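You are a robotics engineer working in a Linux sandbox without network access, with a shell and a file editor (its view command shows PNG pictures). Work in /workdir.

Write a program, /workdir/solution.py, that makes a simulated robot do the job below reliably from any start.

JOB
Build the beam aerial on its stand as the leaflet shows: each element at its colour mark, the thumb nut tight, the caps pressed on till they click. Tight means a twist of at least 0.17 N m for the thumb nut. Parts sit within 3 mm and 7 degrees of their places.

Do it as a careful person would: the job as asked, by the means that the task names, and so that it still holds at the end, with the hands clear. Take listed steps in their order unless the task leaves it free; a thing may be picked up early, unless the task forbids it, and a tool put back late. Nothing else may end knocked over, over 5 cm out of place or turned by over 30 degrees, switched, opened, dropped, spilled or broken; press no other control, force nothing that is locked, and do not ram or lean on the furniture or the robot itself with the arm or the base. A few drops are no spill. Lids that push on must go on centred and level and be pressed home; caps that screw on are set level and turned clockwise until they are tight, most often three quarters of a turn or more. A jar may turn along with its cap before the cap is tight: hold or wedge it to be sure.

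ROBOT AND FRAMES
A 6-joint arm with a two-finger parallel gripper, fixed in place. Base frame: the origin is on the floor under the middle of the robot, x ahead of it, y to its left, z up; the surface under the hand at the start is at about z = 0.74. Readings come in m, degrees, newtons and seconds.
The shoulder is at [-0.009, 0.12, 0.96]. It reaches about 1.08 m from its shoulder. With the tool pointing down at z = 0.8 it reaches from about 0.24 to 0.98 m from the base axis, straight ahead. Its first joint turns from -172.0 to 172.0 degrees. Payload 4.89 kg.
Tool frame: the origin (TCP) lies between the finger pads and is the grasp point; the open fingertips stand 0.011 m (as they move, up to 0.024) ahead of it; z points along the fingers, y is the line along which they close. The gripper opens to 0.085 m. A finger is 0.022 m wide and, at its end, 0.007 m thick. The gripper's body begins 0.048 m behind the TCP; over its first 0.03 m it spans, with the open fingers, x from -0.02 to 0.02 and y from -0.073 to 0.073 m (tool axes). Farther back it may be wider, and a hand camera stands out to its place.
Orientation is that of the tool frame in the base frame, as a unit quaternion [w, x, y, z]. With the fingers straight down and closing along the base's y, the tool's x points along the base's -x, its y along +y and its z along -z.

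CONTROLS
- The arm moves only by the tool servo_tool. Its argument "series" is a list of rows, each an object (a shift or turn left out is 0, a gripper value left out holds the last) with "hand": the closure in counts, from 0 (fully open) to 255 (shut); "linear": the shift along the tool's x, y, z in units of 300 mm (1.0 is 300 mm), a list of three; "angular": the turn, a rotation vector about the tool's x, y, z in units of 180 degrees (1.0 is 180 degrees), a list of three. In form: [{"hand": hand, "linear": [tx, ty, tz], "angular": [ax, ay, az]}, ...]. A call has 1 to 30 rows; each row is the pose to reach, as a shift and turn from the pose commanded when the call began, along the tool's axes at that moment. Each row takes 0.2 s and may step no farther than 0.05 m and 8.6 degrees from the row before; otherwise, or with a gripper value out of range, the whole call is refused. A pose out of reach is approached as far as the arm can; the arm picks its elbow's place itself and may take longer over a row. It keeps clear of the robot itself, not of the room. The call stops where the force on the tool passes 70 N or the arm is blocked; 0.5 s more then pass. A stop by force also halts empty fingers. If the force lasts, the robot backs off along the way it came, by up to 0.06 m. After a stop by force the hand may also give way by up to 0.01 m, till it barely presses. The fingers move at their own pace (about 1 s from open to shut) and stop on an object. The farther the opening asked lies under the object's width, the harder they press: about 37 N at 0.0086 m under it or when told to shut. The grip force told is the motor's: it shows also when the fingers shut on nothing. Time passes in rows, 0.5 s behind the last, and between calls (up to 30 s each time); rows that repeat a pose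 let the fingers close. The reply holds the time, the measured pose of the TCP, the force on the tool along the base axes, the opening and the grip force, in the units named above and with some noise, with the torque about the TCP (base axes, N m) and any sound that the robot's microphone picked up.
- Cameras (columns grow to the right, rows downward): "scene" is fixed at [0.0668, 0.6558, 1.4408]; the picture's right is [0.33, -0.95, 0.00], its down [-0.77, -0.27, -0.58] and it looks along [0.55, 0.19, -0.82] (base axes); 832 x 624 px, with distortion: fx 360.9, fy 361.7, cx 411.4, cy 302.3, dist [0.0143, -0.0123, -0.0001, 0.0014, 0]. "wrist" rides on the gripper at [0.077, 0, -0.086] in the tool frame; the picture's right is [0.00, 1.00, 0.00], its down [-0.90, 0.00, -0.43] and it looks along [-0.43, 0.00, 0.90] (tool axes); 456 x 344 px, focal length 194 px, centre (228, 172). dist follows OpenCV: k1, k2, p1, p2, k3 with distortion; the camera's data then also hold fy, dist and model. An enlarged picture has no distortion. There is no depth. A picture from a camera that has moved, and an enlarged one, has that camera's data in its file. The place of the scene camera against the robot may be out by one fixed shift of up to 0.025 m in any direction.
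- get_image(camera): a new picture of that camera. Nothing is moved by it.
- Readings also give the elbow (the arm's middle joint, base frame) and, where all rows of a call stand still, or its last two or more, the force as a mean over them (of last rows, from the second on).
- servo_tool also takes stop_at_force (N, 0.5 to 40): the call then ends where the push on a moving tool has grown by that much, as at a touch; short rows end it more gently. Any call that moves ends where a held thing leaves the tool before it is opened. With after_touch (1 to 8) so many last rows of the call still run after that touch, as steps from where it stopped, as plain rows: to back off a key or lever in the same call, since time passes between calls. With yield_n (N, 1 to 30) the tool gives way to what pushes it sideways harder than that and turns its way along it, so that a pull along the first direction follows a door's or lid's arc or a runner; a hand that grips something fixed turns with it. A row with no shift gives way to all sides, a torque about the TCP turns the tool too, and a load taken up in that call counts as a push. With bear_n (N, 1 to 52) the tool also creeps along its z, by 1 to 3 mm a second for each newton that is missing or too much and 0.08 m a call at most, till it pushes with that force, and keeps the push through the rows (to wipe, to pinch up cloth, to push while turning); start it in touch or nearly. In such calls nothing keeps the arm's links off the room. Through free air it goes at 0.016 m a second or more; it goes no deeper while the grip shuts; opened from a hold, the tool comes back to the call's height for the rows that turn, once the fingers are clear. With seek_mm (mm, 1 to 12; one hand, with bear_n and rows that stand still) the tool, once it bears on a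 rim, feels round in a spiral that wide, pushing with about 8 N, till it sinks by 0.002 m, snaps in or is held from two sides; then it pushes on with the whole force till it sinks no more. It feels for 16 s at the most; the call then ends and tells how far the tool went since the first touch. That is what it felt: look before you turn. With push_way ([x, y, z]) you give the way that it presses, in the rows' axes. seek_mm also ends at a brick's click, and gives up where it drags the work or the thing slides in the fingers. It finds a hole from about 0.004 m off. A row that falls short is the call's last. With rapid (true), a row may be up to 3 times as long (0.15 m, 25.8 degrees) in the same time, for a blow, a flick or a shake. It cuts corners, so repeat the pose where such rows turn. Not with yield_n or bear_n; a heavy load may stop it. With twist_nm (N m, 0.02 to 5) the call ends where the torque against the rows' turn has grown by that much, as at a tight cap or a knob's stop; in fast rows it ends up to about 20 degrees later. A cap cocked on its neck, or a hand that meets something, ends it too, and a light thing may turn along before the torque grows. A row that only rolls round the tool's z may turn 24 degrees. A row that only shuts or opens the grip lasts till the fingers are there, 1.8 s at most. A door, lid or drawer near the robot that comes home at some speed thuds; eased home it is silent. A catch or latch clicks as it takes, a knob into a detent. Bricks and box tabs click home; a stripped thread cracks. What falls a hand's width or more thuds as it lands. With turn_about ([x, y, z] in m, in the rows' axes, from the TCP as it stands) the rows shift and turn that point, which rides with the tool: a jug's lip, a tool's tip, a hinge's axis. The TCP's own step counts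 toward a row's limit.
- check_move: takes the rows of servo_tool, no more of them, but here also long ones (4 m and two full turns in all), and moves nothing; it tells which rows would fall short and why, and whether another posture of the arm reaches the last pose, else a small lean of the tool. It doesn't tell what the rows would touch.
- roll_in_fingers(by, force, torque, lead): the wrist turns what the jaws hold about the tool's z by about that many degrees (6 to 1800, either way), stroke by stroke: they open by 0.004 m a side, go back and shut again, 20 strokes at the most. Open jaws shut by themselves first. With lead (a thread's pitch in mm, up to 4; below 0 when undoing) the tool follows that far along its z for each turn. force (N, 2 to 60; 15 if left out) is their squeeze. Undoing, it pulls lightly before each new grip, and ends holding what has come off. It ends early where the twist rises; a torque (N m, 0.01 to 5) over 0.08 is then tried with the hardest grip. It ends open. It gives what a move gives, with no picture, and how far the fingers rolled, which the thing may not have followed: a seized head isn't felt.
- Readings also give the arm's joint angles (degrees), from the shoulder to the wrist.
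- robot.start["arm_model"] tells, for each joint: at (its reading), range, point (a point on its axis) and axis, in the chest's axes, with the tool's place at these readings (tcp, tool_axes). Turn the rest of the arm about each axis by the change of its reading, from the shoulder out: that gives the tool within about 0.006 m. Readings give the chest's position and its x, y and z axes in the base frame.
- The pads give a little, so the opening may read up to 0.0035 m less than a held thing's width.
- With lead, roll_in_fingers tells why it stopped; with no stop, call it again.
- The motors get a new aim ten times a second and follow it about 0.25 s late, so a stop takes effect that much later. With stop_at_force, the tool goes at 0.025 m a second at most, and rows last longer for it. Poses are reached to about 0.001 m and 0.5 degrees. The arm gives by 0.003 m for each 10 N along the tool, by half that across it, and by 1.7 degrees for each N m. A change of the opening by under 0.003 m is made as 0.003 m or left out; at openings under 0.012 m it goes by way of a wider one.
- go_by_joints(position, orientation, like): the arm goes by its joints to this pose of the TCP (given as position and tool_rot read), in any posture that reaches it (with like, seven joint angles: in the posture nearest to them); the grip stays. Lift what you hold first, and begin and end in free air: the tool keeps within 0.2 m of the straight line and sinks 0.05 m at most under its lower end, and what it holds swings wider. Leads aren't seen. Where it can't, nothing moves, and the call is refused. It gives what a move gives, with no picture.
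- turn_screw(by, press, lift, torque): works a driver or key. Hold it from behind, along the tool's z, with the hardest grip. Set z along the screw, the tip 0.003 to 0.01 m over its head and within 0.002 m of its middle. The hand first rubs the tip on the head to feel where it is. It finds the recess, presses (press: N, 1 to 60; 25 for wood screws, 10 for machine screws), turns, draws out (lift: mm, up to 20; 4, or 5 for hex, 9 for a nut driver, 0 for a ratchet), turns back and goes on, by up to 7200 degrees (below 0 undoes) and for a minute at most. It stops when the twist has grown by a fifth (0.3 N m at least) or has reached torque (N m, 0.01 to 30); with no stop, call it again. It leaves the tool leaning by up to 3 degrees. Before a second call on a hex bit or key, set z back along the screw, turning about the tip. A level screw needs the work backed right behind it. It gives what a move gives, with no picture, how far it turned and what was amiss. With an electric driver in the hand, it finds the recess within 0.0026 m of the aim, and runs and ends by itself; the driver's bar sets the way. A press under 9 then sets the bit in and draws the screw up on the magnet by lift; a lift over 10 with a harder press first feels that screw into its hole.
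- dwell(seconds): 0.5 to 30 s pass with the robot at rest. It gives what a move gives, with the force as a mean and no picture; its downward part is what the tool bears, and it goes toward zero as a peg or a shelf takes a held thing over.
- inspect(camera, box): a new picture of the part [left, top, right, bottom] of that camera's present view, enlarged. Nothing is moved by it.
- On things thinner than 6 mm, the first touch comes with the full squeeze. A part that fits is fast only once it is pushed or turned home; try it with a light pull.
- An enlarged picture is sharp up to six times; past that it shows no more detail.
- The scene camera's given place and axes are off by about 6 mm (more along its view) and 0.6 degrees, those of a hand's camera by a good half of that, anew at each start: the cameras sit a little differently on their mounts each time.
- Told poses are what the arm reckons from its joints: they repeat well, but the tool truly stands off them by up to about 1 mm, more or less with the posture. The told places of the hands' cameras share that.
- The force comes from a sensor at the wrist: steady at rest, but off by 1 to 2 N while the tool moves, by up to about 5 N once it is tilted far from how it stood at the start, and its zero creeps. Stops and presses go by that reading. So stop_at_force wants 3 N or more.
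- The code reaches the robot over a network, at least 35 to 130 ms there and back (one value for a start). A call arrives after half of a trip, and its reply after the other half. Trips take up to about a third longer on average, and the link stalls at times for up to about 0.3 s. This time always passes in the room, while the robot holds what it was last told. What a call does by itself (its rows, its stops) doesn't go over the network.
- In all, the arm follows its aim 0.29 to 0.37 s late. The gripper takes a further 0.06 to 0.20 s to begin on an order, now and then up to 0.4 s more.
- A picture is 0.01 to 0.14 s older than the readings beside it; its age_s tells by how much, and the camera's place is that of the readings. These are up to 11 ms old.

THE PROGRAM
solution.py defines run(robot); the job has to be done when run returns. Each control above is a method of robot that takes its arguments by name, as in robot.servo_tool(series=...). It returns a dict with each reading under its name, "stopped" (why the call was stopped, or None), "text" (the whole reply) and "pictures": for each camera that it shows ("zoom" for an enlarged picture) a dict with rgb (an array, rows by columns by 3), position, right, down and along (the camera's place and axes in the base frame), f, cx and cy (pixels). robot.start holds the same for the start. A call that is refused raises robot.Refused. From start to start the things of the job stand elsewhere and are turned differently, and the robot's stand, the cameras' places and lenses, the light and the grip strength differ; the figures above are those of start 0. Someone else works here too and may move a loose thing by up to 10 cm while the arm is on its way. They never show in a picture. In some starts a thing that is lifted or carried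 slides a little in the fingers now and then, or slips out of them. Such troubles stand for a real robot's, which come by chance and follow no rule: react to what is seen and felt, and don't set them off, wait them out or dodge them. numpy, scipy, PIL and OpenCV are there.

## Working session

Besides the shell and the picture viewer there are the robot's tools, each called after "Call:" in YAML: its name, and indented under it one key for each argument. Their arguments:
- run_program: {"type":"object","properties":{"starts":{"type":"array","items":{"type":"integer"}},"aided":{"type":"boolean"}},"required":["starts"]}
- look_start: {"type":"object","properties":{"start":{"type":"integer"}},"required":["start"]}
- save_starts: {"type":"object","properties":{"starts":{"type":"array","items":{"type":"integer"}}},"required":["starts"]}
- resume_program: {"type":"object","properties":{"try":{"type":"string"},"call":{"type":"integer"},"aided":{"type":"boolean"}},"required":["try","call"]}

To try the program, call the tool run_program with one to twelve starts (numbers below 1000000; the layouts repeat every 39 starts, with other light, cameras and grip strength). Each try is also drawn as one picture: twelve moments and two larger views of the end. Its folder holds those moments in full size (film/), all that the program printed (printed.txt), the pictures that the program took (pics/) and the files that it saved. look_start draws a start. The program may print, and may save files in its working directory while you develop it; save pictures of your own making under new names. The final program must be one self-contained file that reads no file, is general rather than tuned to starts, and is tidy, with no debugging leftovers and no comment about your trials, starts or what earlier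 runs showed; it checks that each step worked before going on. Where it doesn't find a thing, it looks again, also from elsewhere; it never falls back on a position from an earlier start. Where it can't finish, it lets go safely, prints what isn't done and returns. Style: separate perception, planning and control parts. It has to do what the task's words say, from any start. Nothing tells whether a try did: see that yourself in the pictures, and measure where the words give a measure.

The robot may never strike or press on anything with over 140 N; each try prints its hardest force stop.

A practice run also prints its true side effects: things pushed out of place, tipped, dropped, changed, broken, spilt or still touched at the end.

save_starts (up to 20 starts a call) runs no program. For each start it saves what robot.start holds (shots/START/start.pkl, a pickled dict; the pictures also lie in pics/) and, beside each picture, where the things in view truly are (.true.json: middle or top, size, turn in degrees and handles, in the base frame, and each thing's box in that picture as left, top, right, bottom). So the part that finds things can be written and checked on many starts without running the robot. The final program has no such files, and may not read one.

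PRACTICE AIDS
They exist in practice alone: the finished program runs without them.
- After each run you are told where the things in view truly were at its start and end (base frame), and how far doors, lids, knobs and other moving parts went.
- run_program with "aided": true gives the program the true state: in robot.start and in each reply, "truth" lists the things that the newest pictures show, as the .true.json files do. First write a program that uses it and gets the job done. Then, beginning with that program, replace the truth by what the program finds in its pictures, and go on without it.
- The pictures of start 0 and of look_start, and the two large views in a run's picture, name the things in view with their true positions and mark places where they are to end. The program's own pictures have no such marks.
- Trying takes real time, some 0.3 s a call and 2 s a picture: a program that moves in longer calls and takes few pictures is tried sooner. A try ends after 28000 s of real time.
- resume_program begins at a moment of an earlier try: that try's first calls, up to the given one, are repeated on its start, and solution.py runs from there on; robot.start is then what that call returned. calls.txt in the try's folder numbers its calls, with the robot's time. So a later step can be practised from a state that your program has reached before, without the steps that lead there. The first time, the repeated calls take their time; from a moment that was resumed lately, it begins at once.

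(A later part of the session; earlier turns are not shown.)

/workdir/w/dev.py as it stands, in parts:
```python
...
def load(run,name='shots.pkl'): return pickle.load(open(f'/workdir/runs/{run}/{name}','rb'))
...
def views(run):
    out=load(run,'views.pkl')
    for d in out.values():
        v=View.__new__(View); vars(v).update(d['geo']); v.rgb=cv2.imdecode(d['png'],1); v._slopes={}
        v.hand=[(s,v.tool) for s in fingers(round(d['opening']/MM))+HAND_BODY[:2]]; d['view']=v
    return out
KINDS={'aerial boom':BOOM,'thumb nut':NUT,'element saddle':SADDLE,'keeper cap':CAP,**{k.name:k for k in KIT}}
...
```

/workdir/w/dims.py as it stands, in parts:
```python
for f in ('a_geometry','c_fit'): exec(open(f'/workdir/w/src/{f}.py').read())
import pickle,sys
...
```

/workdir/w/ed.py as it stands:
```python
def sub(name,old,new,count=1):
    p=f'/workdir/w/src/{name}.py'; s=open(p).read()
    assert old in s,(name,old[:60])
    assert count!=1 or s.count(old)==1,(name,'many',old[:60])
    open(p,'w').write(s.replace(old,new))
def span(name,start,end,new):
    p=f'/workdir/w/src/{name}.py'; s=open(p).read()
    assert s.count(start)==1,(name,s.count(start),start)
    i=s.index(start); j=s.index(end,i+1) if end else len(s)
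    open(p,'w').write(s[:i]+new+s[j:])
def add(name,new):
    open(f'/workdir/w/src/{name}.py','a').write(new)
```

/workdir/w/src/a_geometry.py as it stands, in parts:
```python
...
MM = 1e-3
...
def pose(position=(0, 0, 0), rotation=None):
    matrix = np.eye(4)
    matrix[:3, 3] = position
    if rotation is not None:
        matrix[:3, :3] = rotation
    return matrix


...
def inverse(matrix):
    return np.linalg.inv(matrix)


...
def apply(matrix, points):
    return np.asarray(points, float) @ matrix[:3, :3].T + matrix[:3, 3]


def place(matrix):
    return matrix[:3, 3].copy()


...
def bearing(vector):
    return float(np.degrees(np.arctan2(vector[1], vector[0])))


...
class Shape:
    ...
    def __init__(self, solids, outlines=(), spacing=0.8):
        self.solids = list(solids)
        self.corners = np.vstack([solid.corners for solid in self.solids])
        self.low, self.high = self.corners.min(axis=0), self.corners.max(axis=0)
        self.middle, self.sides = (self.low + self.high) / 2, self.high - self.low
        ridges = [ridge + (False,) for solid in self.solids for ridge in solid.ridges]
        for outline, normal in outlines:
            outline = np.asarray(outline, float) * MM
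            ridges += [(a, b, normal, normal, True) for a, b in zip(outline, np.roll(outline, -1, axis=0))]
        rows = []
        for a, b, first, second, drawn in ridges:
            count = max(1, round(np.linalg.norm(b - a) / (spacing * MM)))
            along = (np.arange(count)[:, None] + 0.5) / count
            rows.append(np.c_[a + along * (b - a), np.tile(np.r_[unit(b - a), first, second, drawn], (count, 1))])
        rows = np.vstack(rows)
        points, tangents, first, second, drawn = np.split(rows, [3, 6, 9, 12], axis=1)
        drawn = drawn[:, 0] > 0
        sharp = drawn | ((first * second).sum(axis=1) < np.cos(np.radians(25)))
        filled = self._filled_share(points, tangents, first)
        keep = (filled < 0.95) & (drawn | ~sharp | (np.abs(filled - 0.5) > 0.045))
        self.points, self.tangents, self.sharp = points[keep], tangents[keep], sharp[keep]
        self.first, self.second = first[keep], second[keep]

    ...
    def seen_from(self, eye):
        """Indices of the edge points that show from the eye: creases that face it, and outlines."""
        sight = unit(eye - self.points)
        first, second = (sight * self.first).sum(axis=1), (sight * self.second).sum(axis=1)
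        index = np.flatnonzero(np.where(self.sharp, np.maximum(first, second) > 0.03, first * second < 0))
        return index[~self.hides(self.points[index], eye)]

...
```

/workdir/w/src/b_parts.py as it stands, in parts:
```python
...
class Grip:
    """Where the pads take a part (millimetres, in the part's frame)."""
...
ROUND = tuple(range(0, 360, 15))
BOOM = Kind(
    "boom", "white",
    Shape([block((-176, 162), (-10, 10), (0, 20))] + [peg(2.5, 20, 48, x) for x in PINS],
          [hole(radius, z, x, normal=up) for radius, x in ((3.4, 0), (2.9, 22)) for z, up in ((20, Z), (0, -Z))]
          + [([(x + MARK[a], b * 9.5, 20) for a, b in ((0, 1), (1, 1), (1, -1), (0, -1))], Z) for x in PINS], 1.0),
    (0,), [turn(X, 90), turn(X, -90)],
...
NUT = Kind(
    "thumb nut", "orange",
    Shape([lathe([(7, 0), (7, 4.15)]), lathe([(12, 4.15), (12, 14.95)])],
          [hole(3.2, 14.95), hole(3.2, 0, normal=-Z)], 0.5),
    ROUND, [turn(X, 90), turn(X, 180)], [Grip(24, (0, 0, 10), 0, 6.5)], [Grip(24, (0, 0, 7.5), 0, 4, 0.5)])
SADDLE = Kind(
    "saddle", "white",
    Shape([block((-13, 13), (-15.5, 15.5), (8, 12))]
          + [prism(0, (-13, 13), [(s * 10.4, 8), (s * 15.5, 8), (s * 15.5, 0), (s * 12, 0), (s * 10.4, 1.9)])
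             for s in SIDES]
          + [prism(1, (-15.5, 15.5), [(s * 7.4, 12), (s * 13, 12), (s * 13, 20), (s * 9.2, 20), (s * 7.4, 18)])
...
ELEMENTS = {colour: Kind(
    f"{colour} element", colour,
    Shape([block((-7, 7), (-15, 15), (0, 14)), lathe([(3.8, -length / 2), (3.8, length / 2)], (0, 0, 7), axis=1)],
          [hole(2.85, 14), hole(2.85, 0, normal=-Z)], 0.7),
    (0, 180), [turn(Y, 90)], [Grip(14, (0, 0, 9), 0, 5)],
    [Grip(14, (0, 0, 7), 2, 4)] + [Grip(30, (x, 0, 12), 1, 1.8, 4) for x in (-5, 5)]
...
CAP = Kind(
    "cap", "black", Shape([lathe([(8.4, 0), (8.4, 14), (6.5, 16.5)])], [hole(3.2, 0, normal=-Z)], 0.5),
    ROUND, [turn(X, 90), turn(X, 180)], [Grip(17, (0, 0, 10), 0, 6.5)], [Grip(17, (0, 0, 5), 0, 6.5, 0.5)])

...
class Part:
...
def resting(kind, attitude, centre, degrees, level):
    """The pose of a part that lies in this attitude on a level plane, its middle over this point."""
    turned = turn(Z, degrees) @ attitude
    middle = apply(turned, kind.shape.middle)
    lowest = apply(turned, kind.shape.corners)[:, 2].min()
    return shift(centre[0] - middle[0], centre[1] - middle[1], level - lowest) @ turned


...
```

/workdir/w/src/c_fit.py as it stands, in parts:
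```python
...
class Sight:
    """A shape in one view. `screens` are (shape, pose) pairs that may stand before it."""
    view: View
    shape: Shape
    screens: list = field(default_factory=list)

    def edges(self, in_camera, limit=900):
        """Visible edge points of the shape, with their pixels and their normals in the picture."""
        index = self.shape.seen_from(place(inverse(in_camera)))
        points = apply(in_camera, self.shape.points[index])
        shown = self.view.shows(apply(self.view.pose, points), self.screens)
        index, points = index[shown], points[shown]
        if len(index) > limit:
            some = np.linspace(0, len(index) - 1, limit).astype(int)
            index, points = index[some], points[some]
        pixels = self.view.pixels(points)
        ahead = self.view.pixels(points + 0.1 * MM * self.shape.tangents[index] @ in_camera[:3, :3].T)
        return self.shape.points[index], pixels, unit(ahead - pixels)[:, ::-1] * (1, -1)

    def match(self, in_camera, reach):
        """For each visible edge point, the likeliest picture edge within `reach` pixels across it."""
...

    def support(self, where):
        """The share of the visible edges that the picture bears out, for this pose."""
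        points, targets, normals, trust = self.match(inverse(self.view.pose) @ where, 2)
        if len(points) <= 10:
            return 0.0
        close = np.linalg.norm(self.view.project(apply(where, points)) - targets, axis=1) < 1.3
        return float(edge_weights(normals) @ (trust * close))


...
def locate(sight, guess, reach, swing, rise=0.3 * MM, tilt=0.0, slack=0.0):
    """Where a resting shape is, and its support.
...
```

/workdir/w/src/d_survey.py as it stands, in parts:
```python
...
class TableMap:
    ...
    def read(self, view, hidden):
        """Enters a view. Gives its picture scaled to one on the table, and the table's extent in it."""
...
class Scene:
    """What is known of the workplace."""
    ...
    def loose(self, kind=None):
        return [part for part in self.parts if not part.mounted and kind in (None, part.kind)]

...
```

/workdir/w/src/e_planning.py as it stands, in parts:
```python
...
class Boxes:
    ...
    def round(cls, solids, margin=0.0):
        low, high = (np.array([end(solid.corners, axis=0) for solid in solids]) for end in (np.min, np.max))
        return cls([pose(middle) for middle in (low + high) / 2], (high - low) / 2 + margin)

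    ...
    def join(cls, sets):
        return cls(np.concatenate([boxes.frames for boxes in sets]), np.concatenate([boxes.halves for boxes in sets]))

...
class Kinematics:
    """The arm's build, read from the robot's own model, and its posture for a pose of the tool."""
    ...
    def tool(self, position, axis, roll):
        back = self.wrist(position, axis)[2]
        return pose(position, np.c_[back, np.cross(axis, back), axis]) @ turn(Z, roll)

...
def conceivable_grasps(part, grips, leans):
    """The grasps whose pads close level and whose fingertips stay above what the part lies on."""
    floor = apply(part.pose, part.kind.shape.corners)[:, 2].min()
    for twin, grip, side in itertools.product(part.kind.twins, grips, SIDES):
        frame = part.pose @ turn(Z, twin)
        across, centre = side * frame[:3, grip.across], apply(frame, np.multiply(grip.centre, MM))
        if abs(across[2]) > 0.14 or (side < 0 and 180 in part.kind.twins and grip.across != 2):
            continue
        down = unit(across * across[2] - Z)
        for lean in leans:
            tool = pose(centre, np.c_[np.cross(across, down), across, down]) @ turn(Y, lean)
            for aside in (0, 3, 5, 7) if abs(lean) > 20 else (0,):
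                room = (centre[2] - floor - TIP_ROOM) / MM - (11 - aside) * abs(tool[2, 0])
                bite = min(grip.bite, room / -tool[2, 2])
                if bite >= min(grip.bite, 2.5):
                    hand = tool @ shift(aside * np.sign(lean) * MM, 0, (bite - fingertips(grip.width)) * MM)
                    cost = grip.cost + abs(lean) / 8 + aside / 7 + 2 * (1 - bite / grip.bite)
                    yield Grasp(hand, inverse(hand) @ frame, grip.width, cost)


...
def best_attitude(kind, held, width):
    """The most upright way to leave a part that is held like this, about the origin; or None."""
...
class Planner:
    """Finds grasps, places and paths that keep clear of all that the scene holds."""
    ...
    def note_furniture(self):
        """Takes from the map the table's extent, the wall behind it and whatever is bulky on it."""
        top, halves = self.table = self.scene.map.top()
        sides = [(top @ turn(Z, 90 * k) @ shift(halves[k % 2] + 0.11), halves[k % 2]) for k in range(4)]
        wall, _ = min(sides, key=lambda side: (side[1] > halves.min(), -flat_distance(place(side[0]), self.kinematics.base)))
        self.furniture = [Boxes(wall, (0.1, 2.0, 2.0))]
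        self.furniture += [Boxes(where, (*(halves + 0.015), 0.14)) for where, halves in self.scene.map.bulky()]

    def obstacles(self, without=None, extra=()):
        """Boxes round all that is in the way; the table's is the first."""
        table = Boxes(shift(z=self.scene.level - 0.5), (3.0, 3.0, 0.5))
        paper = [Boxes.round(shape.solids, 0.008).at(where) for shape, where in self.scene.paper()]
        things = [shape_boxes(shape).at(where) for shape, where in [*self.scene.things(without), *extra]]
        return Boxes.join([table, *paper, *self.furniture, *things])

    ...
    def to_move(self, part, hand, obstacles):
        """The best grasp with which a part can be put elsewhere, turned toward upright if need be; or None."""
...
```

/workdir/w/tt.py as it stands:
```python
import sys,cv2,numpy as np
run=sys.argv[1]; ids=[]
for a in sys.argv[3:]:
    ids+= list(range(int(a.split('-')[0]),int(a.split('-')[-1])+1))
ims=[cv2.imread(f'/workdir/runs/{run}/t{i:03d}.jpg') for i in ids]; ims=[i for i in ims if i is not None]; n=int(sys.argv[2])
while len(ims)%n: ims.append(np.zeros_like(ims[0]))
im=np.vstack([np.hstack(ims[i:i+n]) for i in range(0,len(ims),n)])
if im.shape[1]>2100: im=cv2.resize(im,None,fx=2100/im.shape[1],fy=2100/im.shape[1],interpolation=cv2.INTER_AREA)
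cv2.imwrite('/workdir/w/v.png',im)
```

Call:
run_program:
  starts: [2,39]
  aided: true

```text
start 2: the program ran to its end; ended at 1006 s after 495 calls; force stops 0; side effects: none; picture: runs/015_start2/film.png
truly, at the start (base frame, m): aerial boom middle [0.183, 0.549, 0.764], turned 138.0 degrees; element saddle middle [0.451, 0.473, 0.75], turned -131.0 degrees; red element middle [0.189, 0.81, 0.747], turned -40.0 degrees; element saddle middle [0.629, 0.396, 0.75], turned -27.0 degrees; gold element middle [0.133, 0.955, 0.747], turned 113.0 degrees; element saddle middle [0.36, 0.391, 0.75], turned 96.0 degrees; green element middle [0.253, 0.637, 0.747], turned 158.0 degrees; element saddle middle [0.564, 0.182, 0.75], turned 46.0 degrees; blue element middle [0.096, 0.803, 0.747], turned -50.0 degrees; element saddle middle [0.708, 0.483, 0.75], turned -65.0 degrees; purple element middle [0.195, 0.711, 0.747], turned -59.0 degrees; thumb nut middle [0.52, 0.245, 0.747], turned 75.0 degrees; keeper cap middle [0.513, 0.41, 0.748], turned -93.0 degrees; keeper cap middle [0.612, 0.329, 0.748], turned 51.0 degrees; keeper cap middle [0.783, 0.568, 0.748], turned 97.0 degrees; keeper cap middle [0.713, 0.381, 0.748], turned -66.0 degrees
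truly, at the end (base frame, m): aerial boom middle [0.381, 0.56, 0.828], turned -45.0 degrees; element saddle middle [0.326, 0.615, 0.826], turned -45.0 degrees; red element middle [0.28, 0.662, 0.835], turned -44.0 degrees; element saddle middle [0.356, 0.585, 0.826], turned 135.0 degrees; gold element middle [0.326, 0.615, 0.835], turned 135.0 degrees; element saddle middle [0.28, 0.661, 0.826], turned 136.0 degrees; green element middle [0.356, 0.585, 0.835], turned 135.0 degrees; element saddle middle [0.481, 0.459, 0.826], turned -45.0 degrees; blue element middle [0.42, 0.521, 0.835], turned -45.0 degrees; element saddle middle [0.42, 0.521, 0.826], turned -45.0 degrees; purple element middle [0.481, 0.459, 0.835], turned -45.0 degrees; thumb nut middle [0.385, 0.555, 0.831], turned 140.0 degrees; keeper cap middle [0.28, 0.661, 0.851], turned -3.0 degrees; keeper cap middle [0.326, 0.615, 0.851], turned 53.0 degrees; keeper cap middle [0.481, 0.46, 0.851], turned 73.0 degrees; keeper cap middle [0.356, 0.585, 0.851], turned -88.0 degrees
The aerial is built.

start 39: the program ran to its end; ended at 775 s after 350 calls; force stops 0; side effects: aerial cap0 is still touched; picture: runs/015_start39/film.png
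truly, at the start (base frame, m): aerial boom middle [0.381, 0.453, 0.764], turned -12.0 degrees; element saddle middle [0.447, 0.61, 0.75], turned -107.0 degrees; red element middle [0.232, 0.765, 0.747], turned -44.0 degrees; element saddle middle [0.822, 0.306, 0.75], turned 130.0 degrees; gold element middle [0.151, 0.869, 0.747], turned 105.0 degrees; element saddle middle [0.65, 0.289, 0.75], turned -33.0 degrees; green element middle [0.31, 0.684, 0.747], turned -79.0 degrees; element saddle middle [0.646, 0.128, 0.75], turned -49.0 degrees; blue element middle [0.11, 0.71, 0.747], turned -48.0 degrees; element saddle middle [0.698, 0.535, 0.75], turned -68.0 degrees; purple element middle [0.185, 0.6, 0.747], turned -73.0 degrees; thumb nut middle [0.549, 0.302, 0.747], turned 133.0 degrees; keeper cap middle [0.584, 0.487, 0.748], turned -60.0 degrees; keeper cap middle [0.681, 0.476, 0.748], turned -75.0 degrees; keeper cap middle [0.712, 0.293, 0.748], turned 145.0 degrees; keeper cap middle [0.856, 0.441, 0.748], turned 91.0 degrees
truly, at the end (base frame, m): aerial boom middle [0.415, 0.525, 0.828], turned -45.0 degrees; element saddle middle [0.315, 0.627, 0.826], turned -46.0 degrees; red element middle [0.314, 0.626, 0.835], turned -46.0 degrees; element saddle middle [0.515, 0.424, 0.826], turned 136.0 degrees; gold element middle [0.36, 0.58, 0.835], turned 135.0 degrees; element saddle middle [0.391, 0.55, 0.826], turned 134.0 degrees; green element middle [0.391, 0.55, 0.835], turned -46.0 degrees; element saddle middle [0.454, 0.486, 0.826], turned 134.0 degrees; blue element middle [0.454, 0.485, 0.835], turned -46.0 degrees; element saddle middle [0.361, 0.58, 0.826], turned -45.0 degrees; purple element middle [0.515, 0.424, 0.835], turned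 -43.0 degrees; thumb nut middle [0.421, 0.52, 0.831], turned -160.0 degrees; keeper cap middle [0.378, 0.459, 1.202], turned -61.0 degrees; keeper cap middle [0.681, 0.476, 0.748], turned -75.0 degrees; keeper cap middle [0.712, 0.293, 0.748], turned 145.0 degrees; keeper cap middle [0.856, 0.441, 0.748], turned 91.0 degrees
Stopping: there is no room to put the cap down.
Not done: cap on pin 1, cap on pin 2, cap on pin 3, cap on pin 4, cap on pin 5
```

```bash
cd /workdir; cat > w/lg.sh <<'E'
#!/bin/sh
# compact log: lg.sh RUN [pattern]
grep -v '^   #' /workdir/runs/$1/log.txt | sed 's/  */ /g; s/\([0-9]\.[0-9][0-9]\)[0-9]*/\1/g' | grep -E "${2:-.}" | cut -c1-170
E
chmod +x w/lg.sh; w/lg.sh 015_start2 | grep -v recognise; echo; w/lg.sh 015_start39 | tail -22
```

```text
leaflet <t001>
calibrated 10 [0.38 0.55 0.73] -44.94 0.82 [ 0.00 -0.00 -0.00] [ 0.00 -0.00 0.00] 0.99
leaflet <t002>
scene missing [] n=17
grasp green element 14 1.04 False False [-0. 0. -1.] -6.28
look green element [ 0.05 -0.11 0.00] 1 0.91 <t021>
gripped green element [ 0.08 -0.12 0.00] 0.35 0.86 <t022>
put down green element [0.59 0.58 0.73] 1.00 0.00 [ 0. -0. -1.]
look green element [ 0.50 -0.20 0.01 ] 1 0.92 <t023>
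grasp saddle 26 1.71 False False [-0. -0. -1.] 79.16
look saddle [-0.44 0.73 0.08] 1 0.92 <t024>
gripped saddle [ 0.22 0.08 -0.09] -0.61 0.89 <t025>
put down saddle [0.53 0.34 0.73] 1.00 0.00 [-0. -0. -1.]
look saddle [ 0.05 -0.18 0.09] 1 0.96 <t026>
grasp boom 20 2.28 True False [ 0. 0. -1.] -74.74
look boom [0.09 0.15 0.04 ] 1 0.91 <t027>
gripped boom [-0.15 0.05 -0.03] 0.01 0.86 <t028>
carried boom [-0.06 0.00 -0.12] [-0. -0.18 0.00] 0.91 <t029>
seat [ 0.04 0.08 -0.10] -0.00 0.97 <t030>
down boom 0.50 [-0.06 0.19 -0.19] [-1.4 -0.8 4.3]
on pin boom [0.02 0.18 0.35 ] 0.09 0.88 <t031>
grasp thumb nut 24 0.17 True False [ 0. 0. -1.] 58.07
look thumb nut [-0.86 1.40 -0.01] 1 0.83 <t032>
gripped thumb nut [ 0.13 0.43 -0.02] -0.00 0.80 <t033>
carried thumb nut [0.00 0.00 0.01 ] [-0. -0. -0.] 0.83 <t034>
seat [ 0.11 -0.11 0.03] 0.01 0.91 <t035>
down thumb nut 0.00 [-0.26 0.23 5.62] [-0.2 0. 1.6]
rolled 1050.00 [0.04 0.92 4.06] 
rolled 900.00 [ 0.54 1.12 -0.23] 
rolled 239.00 [-0.25 0.62 1.56] the twist at the wrist rose to the torque asked for
on pin thumb nut [ 0.03 0.08 -0.58] 0.00 0.87 <t036>
boom [ 0.31 -0.12 0.02] -0.05 0.84 <t037>
marks [ 2.81 41.54 132.19 221.72 269.02] [0.64 0.63 0.51 0.58 0.49] ['red', 'gold', 'green', 'blue', 'purple'] <t038>
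grasp saddle 26 1.85 True False [ 0. -0. -1.] 31.09
look saddle [-0.41 0.50 0.09] 1 0.89 <t039>
gripped saddle [ 0.19 -0.08 -0.08] -0.07 0.87 <t040>
carried saddle [ 0.03 0.01 -0.06] [-0. 0. 0.00] 0.79 <t041>
seat [-0.20 -0.26 -0.05] 0.01 0.66 <t042>
down saddle on pin 1 0.00 [0.06 0.06 0.05 ] [-0.8 -1.5 4.9]
on pin saddle [-0.23 0.32 0.36 ] 0.05 0.81 <t043>
grasp saddle 26 1.81 True False [ 0. -0. -1.] 13.01
look saddle [0.20 0.01 0.02] 1 0.95 <t044>
gripped saddle [-0.03 -0.52 -0.03] -0.18 0.80 <t045>
carried saddle [ 0.01 -0.00 -0.05] [-0. 0. 0.00] 0.69 <t046>
seat [-0.05 -0.28 -0.08] -0.03 0.81 <t047>
down saddle on pin 2 0.00 [-0.09 0.33 -0.08 ] [-0.9 -1.5 4.9]
on pin saddle [ 0.29 -0.25 0.23] 0.24 0.87 <t048>
grasp saddle 31 1.92 True False [-0. -0. -1.] 50.37
look saddle [-1.28 1.33 0.15 ] 1 0.94 <t049>
gripped saddle [ 0.39 -0.24 -0.06] 0.15 0.68 <t050>
carried saddle [0.01 0.00 0.00] [-0. -0. -0.00] 0.74 <t051>
seat [ 0.42 -0.09 -0.07] -0.05 0.94 <t052>
down saddle on pin 3 0.00 [ 0.24 -0.29 0.00] [-1. -0.8 5.6]
on pin saddle [0.12 0.00 0.04] 0.12 0.90 <t053>
grasp saddle 26 1.80 True False [ 0. -0. -1.] 2.48
look saddle [-1.63 0.97 0.05 ] 1 0.89 <t054>
gripped saddle [ 0.36 0.41 -0.06] -0.32 0.82 <t055>
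carried saddle [ 0.02 -0.00 -0.13] [-0. -0. -0.00] 0.75 <t056>
seat [-0.06 -0.09 -0.11] -0.00 0.81 <t057>
down saddle on pin 4 0.00 [ 0.20 -0.05 -0.17 ] [-0.9 -0.6 4.5]
on pin saddle [ 0.13 -0.19 0.43] 0.13 0.89 <t058>
grasp saddle 31 0.47 True False [ 0. -0. -1.] -41.14
look saddle [-1.28 1.66 0.13] 1 0.95 <t059>
gripped saddle [ 0.04 0.40 -0.13] -0.20 0.84 <t060>
carried saddle [ 0.02 -0.03 -0.07] [ 0. -0. -0.00] 0.80 <t061>
seat [ 0.30 0.13 -0.12] -0.05 0.92 <t062>
down saddle on pin 5 0.00 [ 0.00 -0.43 -0.21] [-0.5 0.1 1. ]
on pin saddle [ 0.19 -0.38 0.77] 0.30 0.91 <t063>
grasp red element 14 2.88 True False [-0. 0. -1.] 21.64
look red element [ 0.20 -0.01 0.00] 1 0.96 <t064>
gripped red element [ 0.11 -0.55 0.00] -0.07 0.90 <t065>
carried red element [-0.00 0.04 0.16] [ 0. -0. -0.01] 0.90 <t066>
seat [-0.27 -0.17 -0.03] -0.02 0.63 <t067>
down red element on pin 1 4.50 [ 0.51 -0.54 4.58] [-0.7 -0.3 0.6]
on pin red element [-0.00 0.04 -0.42] 0.57 0.95 <t068>
grasp gold element 14 8.72 False False [ 0.52 0.22 -0.81] 57.77
look gold element [-0.09 0.09 0.01] 1 0.82 <t069>
gripped gold element [-0.54 0.21 0.40] -0.16 0.69 <t070>
put down gold element [0.11 0.73 0.73] 1.00 0.00 [ 0.49 0.28 -0.81]
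look gold element [-0.39 0.31 0.03] 1 0.85 <t071>
grasp gold element 14 2.94 True False [-0. 0. -1.] 45.72
look gold element [-0.73 -0.41 -0.01] 1 0.97 <t072>
gripped gold element [-0.52 0.33 -0.01] 0.05 0.94 <t073>
carried gold element [ 0. -0.00 -0.11] [ 0. -0. 0.00] 0.91 <t074>
seat [-0.18 -0.21 -0.13] -0.02 0.75 <t075>
down gold element on pin 2 4.00 [ 0.54 -0.46 4.08] [-0.5 0.3 0.6]
on pin gold element [ 0.18 -0.17 -0.51] 0.08 0.89 <t076>
grasp green element 14 3.05 True False [ 0. 0. -1.] 67.54
look green element [0.14 0.03 0.00] 1 0.93 <t077>
gripped green element [0.21 0.66 0.00 ] 0.04 0.78 <t078>
carried green element [ 0.00 -0.05 0.12] [-0. 0. 0.04] 0.87 <t079>
seat [-0.51 -0.09 -0.11] 0.44 0.84 <t080>
down green element on pin 3 4.00 [-0.38 -0.35 4.45] [-0.8 -0.5 1. ]
on pin green element [ 0.10 -0.11 -2.16] 0.18 0.76 <t081>
grasp blue element 14 1.99 True False [ 0. -0. -1.] 38.20
look blue element [ 0.00 -0.01 0.00] 1 0.95 <t082>
gripped blue element [0.29 0.06 0.01] 0.06 0.87 <t083>
carried blue element [-0.00 0.02 0.28] [-0. -0. -0.05] 0.86 <t084>
seat [ 0.03 -0.17 -0.11] -0.02 0.85 <t085>
down blue element on pin 4 4.50 [0.16 0.53 4.30] [-0.6 -0.2 1.2]
on pin blue element [ 0.16 -0.09 -0.10] 0.15 0.95 <t086>
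grasp purple element 14 2.74 True False [ 0. -0. -1.] 37.21
look purple element [ 0.04 -0.08 0.00] 1 0.89 <t087>
gripped purple element [ 0.23 -0.26 -0.01] -0.05 0.84 <t088>
carried purple element [0.00 0.05 2.14] [-0. 0. -0.02] 0.89 <t089>
seat [ 0.09 -0.25 -0.08 ] 0.01 0.79 <t090>
down purple element on pin 5 3.00 [ 0.19 -0.14 2.80 ] [-0.8 0.2 1. ]
on pin purple element [ 0.13 -0.07 -0.00] 0.15 0.91 <t091>
grasp cap 17 2.79 True False [ 0. 0. -1.] 59.46
look cap [-0.87 0.96 0.02] 1 0.79 <t092>
gripped cap [-0.12 -0.03 -0.00 ] 0.00 0.50 <t093>
carried cap [ 0.01 -0.04 -0.13] [-0. -0. 0.00] 0.76 <t094>
seat [-0.17 -0.20 -0.00] -0.06 0.69 <t095>
down cap on pin 1 0.00 [0.07 0.54 0.93] [-0.9 0.2 2. ]
on pin cap [ 0.10 -0.16 0.83] 0.00 0.65 <t096>
grasp cap 17 0.10 True False [ 0. -0. -1.] -41.37
look cap [-1.39 1.38 0.01] 1 0.70 <t097>
gripped cap [-0.10 -0.38 -0.04] -0.00 0.77 <t098>
carried cap [ 0.00 -0.00 -0.03] [-0. 0. -0.00] 0.80 <t099>
seat [-0.21 -0.48 -0.08] -0.00 0.82 <t100>
down cap on pin 2 0.00 [-0.18 0.12 0.90] [-0.4 0.1 2. ]
on pin cap [-0.22 -0.00 0.58] 0.00 0.66 <t101>
grasp cap 17 0.10 True False [-0. 0. -1.] -40.03
look cap [-1.96 1.32 0.01] 1 0.67 <t102>
gripped cap [-0.23 0.43 -0.01] -0.00 0.79 <t103>
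carried cap [-0.00 -0.00 -0.01] [-0. -0. -0.00] 0.81 <t104>
seat [-0.35 -0.37 -0.09] -0.03 0.82 <t105>
down cap on pin 3 0.00 [-0.05 0.57 1.03] [-0.4 0.1 1.6]
on pin cap [-0.23 0.08 0.42] 0.00 0.67 <t106>
grasp cap 17 0.09 True False [ 0. -0. -1.] -36.13
look cap [-1.25 1.77 0.02] 1 0.70 <t107>
gripped cap [-0.30 0.02 -0.03] 0.00 0.61 <t108>
carried cap [ 0.00 0.00 -0.02] [0. 0. 0.00] 0.66 <t109>
seat [-0.05 -0.38 -0.07] -0.02 0.81 <t110>
down cap on pin 4 0.00 [0.42 0.75 0.89] [-1.3 -0.2 1.7]
on pin cap [-0.10 -0.04 0.89] 0.00 0.73 <t111>
grasp cap 17 3.24 True False [ 0.10 0.18 -0.97] -31.56
look cap [-2.14 0.73 -0.00] 1 0.81 <t112>
gripped cap [ 0.19 0.08 -0.00] -0.00 0.75 <t113>
carried cap [ 0.00 -0.00 0.04] [-0. 0. -0.00] 0.76 <t114>
seat [-0.01 -0.01 -0.14] 0.06 0.89 <t115>
down cap on pin 5 0.00 [ 0.29 -0.08 1.08] [0. 0.3 3.2]
on pin cap [-0.01 -0.01 0.30] 0.00 0.76 <t116>
real 468s cpu 42s calls 496

seat [ 0.40 0.61 -0.12] -0.04 0.86 <t075>
down green element on pin 3 4.00 [0.18 0.37 4.15] [-0.7 1.6 0.1]
on pin green element [ 0.06 0.03 -0.21] 0.28 0.85 <t076>
grasp blue element 14 1.66 True False [-0. 0. -1.] 33.43
look blue element [-0.13 -1.44 0.00] 1 0.95 <t077>
gripped blue element [-0.32 0.44 -0.01 ] -0.60 0.81 <t078>
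carried blue element [ 0.00 -0.02 0.09 ] [-0. 0. 0.05] 0.86 <t079>
seat [ 0.33 0.47 -0.10] -0.04 0.90 <t080>
down blue element on pin 4 5.00 [-0.08 -0.13 5.17] [-1. 0.7 0.3]
on pin blue element [ 0.33 -0.20 -0.21] 0.66 0.94 <t081>
grasp purple element 14 2.96 True False [-0. 0. -1.] 48.19
look purple element [ 0.05 -0.71 -0.00] 1 0.88 <t082>
gripped purple element [-0.08 0.76 0.00] -0.22 0.67 <t083>
carried purple element [-0.00 -0.05 0.09] [-0. -0. 0.01] 0.77 <t084>
seat [-0.03 0.60 -0.09] 0.06 0.83 <t085>
down purple element on pin 5 4.00 [0.29 0.01 4.30] [-1.9 0.6 0.4]
on pin purple element [-0.09 0.12 0.08] 1.17 0.87 <t086>
grasp cap 17 2.89 True False [-0.14 -0.14 -0.97] -11.66
look cap [-0.25 0.19 -0.00] -1 0.80 <t087>
gripped cap [0.04 0.8 0.01] -0.00 1.00 <t088>
GIVE UP there is no room to put the cap down
real 555s cpu 237s calls 351
```

```bash
cd /workdir; python w/tt.py 015_start39 2 87 88
```

```text
(no output)
```

View /workdir/w/v.png

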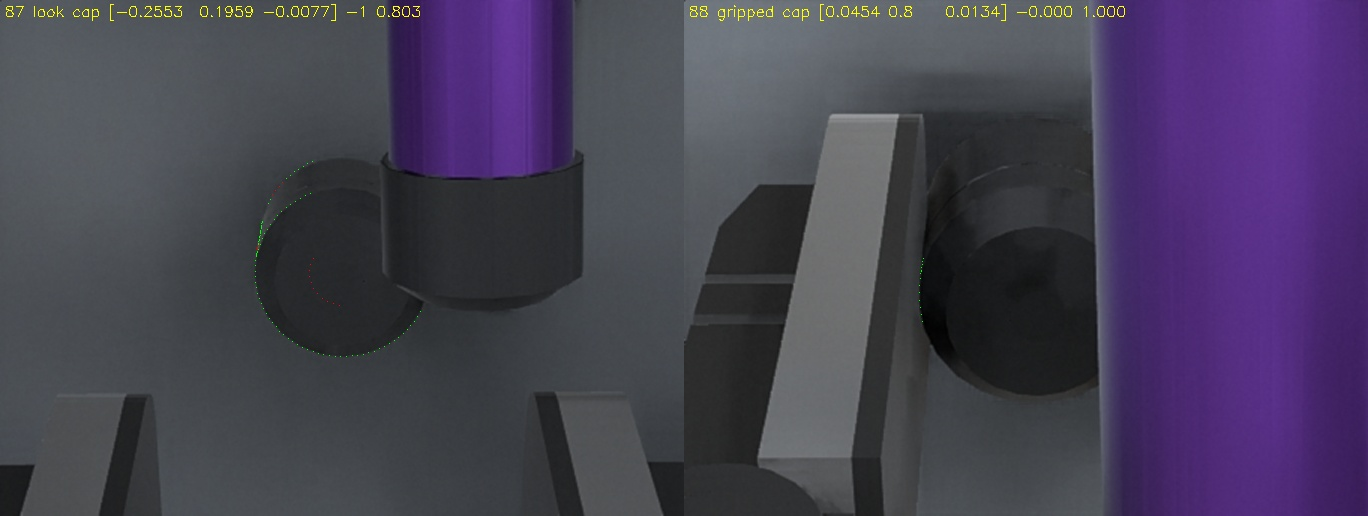

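```bash
cd /workdir/w; cat >> dev.py <<'E'
def planner_of(run):
    d=load(run,'scene.pkl'); sc=Scene(d['stand'],d['leaflet']); sc.parts=[Part(KINDS[n],p,m) for n,p,m in d['parts']]
    sc.map.seen,sc.map.bare=d['seen'],d['bare']
    kin=Kinematics(load(run,'calls.pkl')[0][2]); pl=Planner(kin,sc); pl.note_furniture(); return pl
E
cat > t20.py <<'E'
exec(open('/workdir/w/dev.py').read())
pl=planner_of('015_start39'); sc=pl.scene; hand=pl.kinematics.tool(np.array([.4,.4,1.0]),-Z,0)
for kind in (CAP,NUT,SADDLE,ELEMENTS['red'],BOOM):
  for att in kind.tumbles:
    for yaw in (0,90,180,270):
        part=sc.loose(kind)[0]; old=part.pose; t=time.time()
        part.pose=resting(kind,att,(0.56,0.2) if not kind.is_long else part.middle,yaw if not kind.is_long else bearing(old[:3,0])+2*yaw,sc.level)
        g=pl.to_move(part,hand,pl.obstacles(part)); t1=time.time()-t
        a=g and best_attitude(kind,g.held,g.width)
        print(kind.name,round(att[2,2]),yaw,g and (round(g.cost,1),g.rights,g.tool[:3,2].round(2),round(g.tool[2,0],2),(place(g.held)/MM).round(1),round(a.drop/MM,1)),f'{t1:.1f}s')
        part.pose=old
E
python t20.py
```

```text
cap 0 0 (np.float64(13.5), np.True_, array([ 0.  ,  0.82, -0.57]), np.float64(0.82), array([ 0.7,  0. , 29.5]), np.float64(3.3)) 0.1s
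cap 0 90 (np.float64(13.3), np.True_, array([-0.82,  0.  , -0.57]), np.float64(0.82), array([ 0.7, -0. , 29.5]), np.float64(3.3)) 0.1s
cap 0 180 (np.float64(13.4), np.True_, array([-0.  , -0.82, -0.57]), np.float64(0.82), array([ 0.7,  0. , 29.5]), np.float64(3.3)) 0.1s
cap 0 270 (np.float64(21.5), np.False_, array([ 0.,  0., -1.]), np.float64(0.0), array([-10. ,   0. ,  17.5]), 0.0) 0.1s
cap -1 0 (np.float64(41.0), np.False_, array([ 0., -0., -1.]), np.float64(0.0), array([ 0. ,  0. , 12.4]), 0.0) 0.2s
cap -1 90 (np.float64(41.0), np.False_, array([ 0., -0., -1.]), np.float64(0.0), array([ 0. ,  0. , 12.4]), 0.0) 0.2s
cap -1 180 (np.float64(41.0), np.False_, array([-0.,  0., -1.]), np.float64(0.0), array([ 0. ,  0. , 12.4]), 0.0) 0.2s
cap -1 270 (np.float64(41.0), np.False_, array([-0.,  0., -1.]), np.float64(0.0), array([ 0. , -0. , 12.4]), 0.0) 0.2s
thumb nut 0 0 (np.float64(10.8), np.True_, array([-0.  ,  0.57, -0.82]), np.float64(-0.57), array([-8.2,  0. , 24.9]), np.float64(3.6)) 0.2s
thumb nut 0 90 (np.float64(11.1), np.True_, array([-0.71,  0.  , -0.71]), np.float64(0.71), array([ 7.1, -0. , 27.6]), np.float64(2.0)) 0.2s
thumb nut 0 180 (np.float64(11.0), np.True_, array([ 0.  , -0.57, -0.82]), np.float64(-0.57), array([-8.2,  0. , 24.9]), np.float64(3.6)) 0.2s
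thumb nut 0 270 (np.float64(10.4), np.True_, array([ 0.57, -0.  , -0.82]), np.float64(-0.57), array([-8.2,  0. , 24.9]), np.float64(3.6)) 0.2s
thumb nut -1 0 (np.float64(33.1), np.True_, array([-0.82, -0.  , -0.57]), np.float64(0.82), array([-0.9,  0. , 15.6]), np.float64(3.4)) 0.1s
thumb nut -1 90 (np.float64(33.1), np.True_, array([-0.82,  0.  , -0.57]), np.float64(0.82), array([-0.9, -0. , 15.6]), np.float64(3.4)) 0.1s
thumb nut -1 180 (np.float64(33.1), np.True_, array([-0.82, -0.  , -0.57]), np.float64(0.82), array([-0.9,  0. , 15.6]), np.float64(3.4)) 0.1s
thumb nut -1 270 (np.float64(33.1), np.True_, array([-0.82,  0.  , -0.57]), np.float64(0.82), array([-0.9,  0. , 15.6]), np.float64(3.4)) 0.1s
saddle 0 0 (np.float64(9.2), np.True_, array([-0.  ,  0.57, -0.82]), np.float64(-0.57), array([-10.6,   0. ,  27. ]), np.float64(0.3)) 0.0s
saddle 0 90 (np.float64(9.5), np.True_, array([-0.71,  0.  , -0.71]), np.float64(0.71), array([ 9.2, -0. , 28.7]), 0.0) 0.0s
saddle 0 180 (np.float64(9.4), np.True_, array([ 0.  , -0.57, -0.82]), np.float64(-0.57), array([-10.6,   0. ,  27. ]), np.float64(0.3)) 0.0s
saddle 0 270 (np.float64(8.8), np.True_, array([ 0.57, -0.  , -0.82]), np.float64(-0.57), array([-10.6,   0. ,  27. ]), np.float64(0.3)) 0.0s
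saddle 0 0 (np.float64(11.2), np.True_, array([-0.71,  0.  , -0.71]), np.float64(0.71), array([ 6.4,  0. , 25. ]), np.float64(4.0)) 0.0s
saddle 0 90 (np.float64(11.3), np.True_, array([-0.  , -0.71, -0.71]), np.float64(0.71), array([ 6.4,  0. , 25. ]), np.float64(4.0)) 0.0s
saddle 0 180 (np.float64(21.5), np.False_, array([ 0.,  0., -1.]), np.float64(0.0), array([-9. ,  0. , 17.7]), 0.0) 0.0s
saddle 0 270 (np.float64(11.4), np.True_, array([ 0.  ,  0.71, -0.71]), np.float64(0.71), array([ 6.4,  0. , 25. ]), np.float64(4.0)) 0.0s
saddle -1 0 (np.float64(29.1), np.True_, array([ 0.57, -0.  , -0.82]), np.float64(-0.57), array([-5.2,  0. , 12.5]), 0.0) 0.0s
saddle -1 90 (np.float64(29.6), np.True_, array([ 0.  ,  0.57, -0.82]), np.float64(-0.57), array([-5.2,  0. , 12.5]), 0.0) 0.0s
saddle -1 180 (np.float64(29.1), np.True_, array([ 0.57,  0.  , -0.82]), np.float64(-0.57), array([-5.2, -0. , 12.5]), 0.0) 0.0s
saddle -1 270 (np.float64(29.6), np.True_, array([ 0.  ,  0.57, -0.82]), np.float64(-0.57), array([-5.2, -0. , 12.5]), 0.0) 0.0s
red element 0 0 (np.float64(12.6), np.True_, array([-0.41,  0.4 , -0.82]), np.float64(-0.57), array([-7. ,  0. , 32.4]), np.float64(0.0)) 0.1s
red element 0 90 (np.float64(13.1), np.True_, array([ 0.41, -0.4 , -0.82]), np.float64(-0.57), array([-7. ,  0. , 32.4]), np.float64(0.0)) 0.1s
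red element 0 180 (np.float64(12.6), np.True_, array([-0.41,  0.4 , -0.82]), np.float64(-0.57), array([-7. ,  0. , 32.4]), np.float64(0.0)) 0.1s
red element 0 270 (np.float64(13.1), np.True_, array([ 0.41, -0.4 , -0.82]), np.float64(-0.57), array([-7. ,  0. , 32.4]), np.float64(0.0)) 0.1s
boom 0 0 (np.float64(10.7), np.True_, array([ 0.12,  0.56, -0.82]), np.float64(-0.57), array([-26.1, -42. ,  40.1]), 0.0) 0.1s
boom 0 90 (np.float64(22.9), np.False_, array([ 0.,  0., -1.]), np.float64(0.0), array([  7. , -10. ,  16.8]), 0.0) 0.1s
boom 0 180 (np.float64(10.7), np.True_, array([ 0.12,  0.56, -0.82]), np.float64(-0.57), array([-26.1, -42. ,  40.1]), 0.0) 0.1s
boom 0 270 (np.float64(22.9), np.False_, array([ 0.,  0., -1.]), np.float64(0.0), array([  7. , -10. ,  16.8]), 0.0) 0.1s
boom 0 0 (np.float64(22.5), np.False_, array([ 0.,  0., -1.]), np.float64(0.0), array([ 38. , -42. ,  15.9]), np.float64(0.0)) 0.1s
boom 0 90 (np.float64(10.8), np.True_, array([ 0.12,  0.56, -0.82]), np.float64(-0.57), array([-26.1,  42. ,  40.1]), 0.0) 0.1s
boom 0 180 (np.float64(22.5), np.False_, array([ 0.,  0., -1.]), np.float64(0.0), array([ 38. , -42. ,  15.9]), np.float64(0.0)) 0.1s
boom 0 270 (np.float64(10.8), np.True_, array([ 0.12,  0.56, -0.82]), np.float64(-0.57), array([-26.1,  42. ,  40.1]), 0.0) 0.1s
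```

```bash
cd /workdir/w; cat > /tmp/e5.py <<'E'
exec(open('/workdir/w/ed.py').read())
sub('a_geometry','''        self.first, self.second = first[keep], second[keep]''','''        self.first, self.second, self.drawn = first[keep], second[keep], drawn[keep]''')
sub('c_fit','''    screens: list = field(default_factory=list)

''','''    screens: list = field(default_factory=list)
    only_drawn: bool = False        # of all its edges, only holes and marks count

''')
sub('c_fit','''        index = self.shape.seen_from(place(inverse(in_camera)))
''','''        index = self.shape.seen_from(place(inverse(in_camera)))
        index = index[self.shape.drawn[index]] if self.only_drawn else index
''')
sub('c_fit','''    def support(self, where):
        """The share of the visible edges that the picture bears out, for this pose."""''','''    def support(self, where, unseen=0.0):
        """The share of the visible edges that the picture bears out, for this pose."""''')
sub('c_fit','''        if len(points) <= 10:
            return 0.0
        close''','''        if len(points) <= 10:
            return unseen
        close''')
sub('b_parts','[Grip(17, (0, 0, 5), 0, 6.5, 0.5)]','[Grip(17, (0, 0, 3), 0, 6.5, 0.5)]')
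sub('e_planning','for aside in (0, 3, 5, 7) if abs(lean) > 20 else (0,):','for aside in (-3, 0, 3, 5, 7) if abs(lean) > 20 else (0,):')
sub('e_planning','+ aside / 7 +','+ abs(aside) / 7 +')
E
python /tmp/e5.py
cat > bench.py <<'E'
exec(open('/workdir/w/dev.py').read())
import re
def hyp(sight,kind,centre,level,reach,lengthwise):
    found=[]
    for attitude in kind.attitudes:
        on_end = abs(attitude[2, 2]) > 0.5
        if kind.is_long: first, swing = lengthwise - 90 * kind.shape.sides.argmax(), 5
        else: first, swing = 0, 0 if on_end and kind.twins is ROUND else 90
        for half in (0,) if 180 in kind.twins and (on_end or kind.is_long) else (0, 180):
            w,s=locate(sight, resting(kind, attitude, centre, first + half, level), reach, swing)
            found.append((w,s,replace(sight,only_drawn=True).support(w,-1)))
    return found
def show(f): return '  '.join(f'{s:.2f}/{h:.2f}' if h>=0 else f'{s:.2f}/ -- ' for _,s,h in f)
rng=np.random.default_rng(0); only=sys.argv[1]
for r in sys.argv[2:]:
    level=load(r,'scene.pkl')['stand'][2,3]
    for i,d in views(r).items():
        w=d['words']
        if not re.search(only,w): continue
        if w.startswith('sample'):
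            m=re.match(r'sample (.*) \[(.*)\] (\d+) (\S+) (\S+)',w); k=KINDS[m[1]]; c=np.array(eval(m[2]))+rng.normal(0,0.002,3); tilt=int(m[3]); yaw=float(m[4])
            hints=[yaw+90*k.shape.sides.argmax()+2] if not tilt or not k.is_long else [yaw+2,yaw+92]
            f=max((hyp(Sight(d['view'],k.shape),k,c,level,0.012,h) for h in hints),key=lambda f:max(x[1] for x in f)); print(r[-2:],i,k.name[:8],m[5][:4],f'{tilt:3d}',show(f))
        elif w.startswith(('look','recognise')):
            k=next(k for n,k in KINDS.items() if w.split(' ',1)[1].startswith(n)); T=d['poses'][0]
            print(r[-2:],i,w[:14],show(hyp(Sight(d['view'],k.shape),k,apply(T,k.shape.middle),level,0.008,bearing(T[:3,k.shape.sides.argmax()]))))
E
python bench.py 'sample.*(cap|nut)' 014_start1 014_start4; python bench.py '(look|recognise) cap' 015_start39 015_start2
```

```text
t1 72 thumb nu 0.17  90 0.17/0.34  0.37/0.69  0.69/0.59  0.19/0.19
t1 73 thumb nu 0.17  90 0.22/0.16  0.55/ --   0.78/ --   0.17/0.00
t1 74 cap 0.17   0 0.73/ --   0.22/ --   0.33/0.05  0.53/0.03
t1 75 cap 0.17   0 0.78/ --   0.39/0.08  0.36/ --   0.45/0.00
t1 76 cap 0.38   0 0.77/ --   0.45/0.08  0.42/ --   0.69/0.01
t1 77 cap 0.17   0 0.66/ --   0.19/ --   0.28/0.04  0.54/0.03
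t1 78 cap 0.17   0 0.91/ --   0.22/ --   0.22/ --   0.74/0.01
t1 79 cap 0.38  90 0.35/ --   0.44/0.16  0.71/ --   0.35/0.04
t1 80 cap 0.17  90 0.23/ --   0.35/ --   0.57/ --   0.20/0.01
t1 81 cap 0.17  90 0.18/ --   0.41/0.04  0.32/0.08  0.25/0.01
t1 82 cap 0.38  90 0.45/ --   0.74/0.59  0.74/0.59  0.45/0.03
t1 83 cap 0.17  90 0.21/ --   0.75/0.44  0.75/0.44  0.33/0.21
t1 84 cap 0.17  90 0.25/ --   0.72/0.27  0.72/0.27  0.15/0.05
t4 92 thumb nu 0.17   0 0.86/0.92  0.35/0.00  0.26/0.00  0.29/0.17
t4 93 thumb nu 0.17   0 0.88/0.97  0.28/0.00  0.20/0.00  0.30/0.09
t4 94 cap 0.38   0 0.84/ --   0.41/ --   0.51/0.14  0.70/0.00
t4 95 cap 0.17   0 0.64/ --   0.16/ --   0.24/0.86  0.59/0.00
t4 96 cap 0.17   0 0.80/ --   0.18/ --   0.20/ --   0.56/0.00
t4 97 cap 0.38  88 0.38/ --   0.57/0.41  0.57/0.41  0.40/0.13
t4 98 cap 0.17  88 0.17/ --   0.71/0.78  0.61/0.79  0.20/0.01
t4 99 cap 0.17  88 0.22/ --   0.69/0.31  0.24/ --   0.20/0.00
t4 100 cap 0.38   0 0.83/ --   0.46/ --   0.43/0.03  0.69/0.00
t4 101 cap 0.17   0 0.62/ --   0.10/ --   0.10/ --   0.54/0.00
t4 102 cap 0.17   0 0.70/ --   0.26/ --   0.33/0.01  0.52/0.00
t4 103 cap 0.38   0 0.84/ --   0.39/ --   0.51/0.07  0.65/0.00
t4 104 cap 0.17   0 0.67/ --   0.32/0.03  0.17/ --   0.51/0.00
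t4 105 cap 0.17   0 0.82/ --   0.30/0.03  0.36/ --   0.44/0.00
39 15 recognise cap  0.25/ --   0.29/0.89  0.30/ --   0.34/0.00
39 16 recognise cap  0.85/ --   0.58/0.00  0.51/ --   0.66/0.00
39 17 recognise cap  0.83/ --   0.73/0.03  0.67/ --   0.80/0.00
39 18 recognise cap  0.89/ --   0.68/0.10  0.58/ --   0.76/0.00
39 19 recognise cap  0.80/ --   0.46/0.11  0.46/ --   0.65/0.00
39 20 recognise cap  0.77/ --   0.45/0.15  0.39/ --   0.66/0.00
39 87 look cap [-0.2 0.49/ --   0.18/ --   0.18/0.04  0.54/0.00
t2 15 recognise cap  0.18/ --   0.29/ --   0.30/0.01  0.25/0.09
t2 16 recognise cap  0.91/ --   0.64/0.06  0.55/ --   0.75/0.00
t2 17 recognise cap  0.88/ --   0.65/0.13  0.56/ --   0.78/0.00
t2 18 recognise cap  0.84/ --   0.55/0.01  0.49/ --   0.71/0.00
t2 19 recognise cap  0.83/ --   0.73/0.23  0.73/0.23  0.78/0.00
t2 20 recognise cap  0.87/ --   0.48/0.05  0.40/ --   0.71/0.00
t2 92 look cap [-0.8 0.79/ --   0.35/0.03  0.25/ --   0.53/0.01
t2 97 look cap [-1.3 0.71/ --   0.29/ --   0.34/0.06  0.64/0.00
t2 102 look cap [-1.9 0.67/ --   0.25/0.41  0.29/0.05  0.57/0.01
t2 107 look cap [-1.2 0.70/ --   0.28/ --   0.24/0.05  0.60/0.00
t2 112 look cap [-2.1 0.82/ --   0.33/ --   0.36/0.02  0.56/0.00
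```

```bash
cd /workdir/w; python bench.py 'sample.*(red|green|blue|purple|gold)' 014_start1 014_start4
```

```text
t1 53 red elem 0.38   0 0.86/1.00  0.74/0.03
t1 54 red elem 0.17   0 0.97/1.00  0.85/0.00
t1 55 red elem 0.17   0 0.86/0.91  0.81/0.25
t1 59 gold ele 0.38   0 0.84/0.91  0.76/0.11
t1 62 green el 0.17   0 0.78/0.88  0.66/0.01
t1 65 blue ele 0.38   0 0.88/1.00  0.79/0.02
t1 66 blue ele 0.17   0 0.85/1.00  0.83/1.00
t1 69 purple e 0.38   0 0.82/0.94  0.73/0.11
t1 70 purple e 0.17   0 0.80/0.94  0.68/0.00
t1 71 purple e 0.17   0 0.79/0.97  0.69/0.19
t4 66 red elem 0.38  90 0.76/0.00  0.83/0.62
t4 67 red elem 0.17  90 0.73/0.00  0.88/ -- 
t4 68 red elem 0.17  90 0.79/0.00  0.92/0.82
t4 72 gold ele 0.38   0 0.88/1.00  0.78/0.13
t4 73 gold ele 0.17   0 0.95/1.00  0.81/0.00
t4 74 gold ele 0.17   0 0.92/1.00  0.81/0.00
t4 77 green el 0.38  90 0.73/0.00  0.86/1.00
t4 78 green el 0.17  90 0.69/0.00  0.83/ -- 
t4 79 green el 0.17  90 0.70/0.00  0.76/0.30
t4 83 blue ele 0.38  90 0.26/0.50  0.27/0.39
t4 84 blue ele 0.17  90 0.30/0.30  0.30/0.32
t4 85 blue ele 0.17  90 0.31/0.48  0.25/0.00
t4 89 purple e 0.38  90 0.69/0.00  0.75/0.43
t4 90 purple e 0.17  90 0.62/0.00  0.69/0.36
t4 91 purple e 0.17  90 0.66/0.00  0.73/0.45
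```

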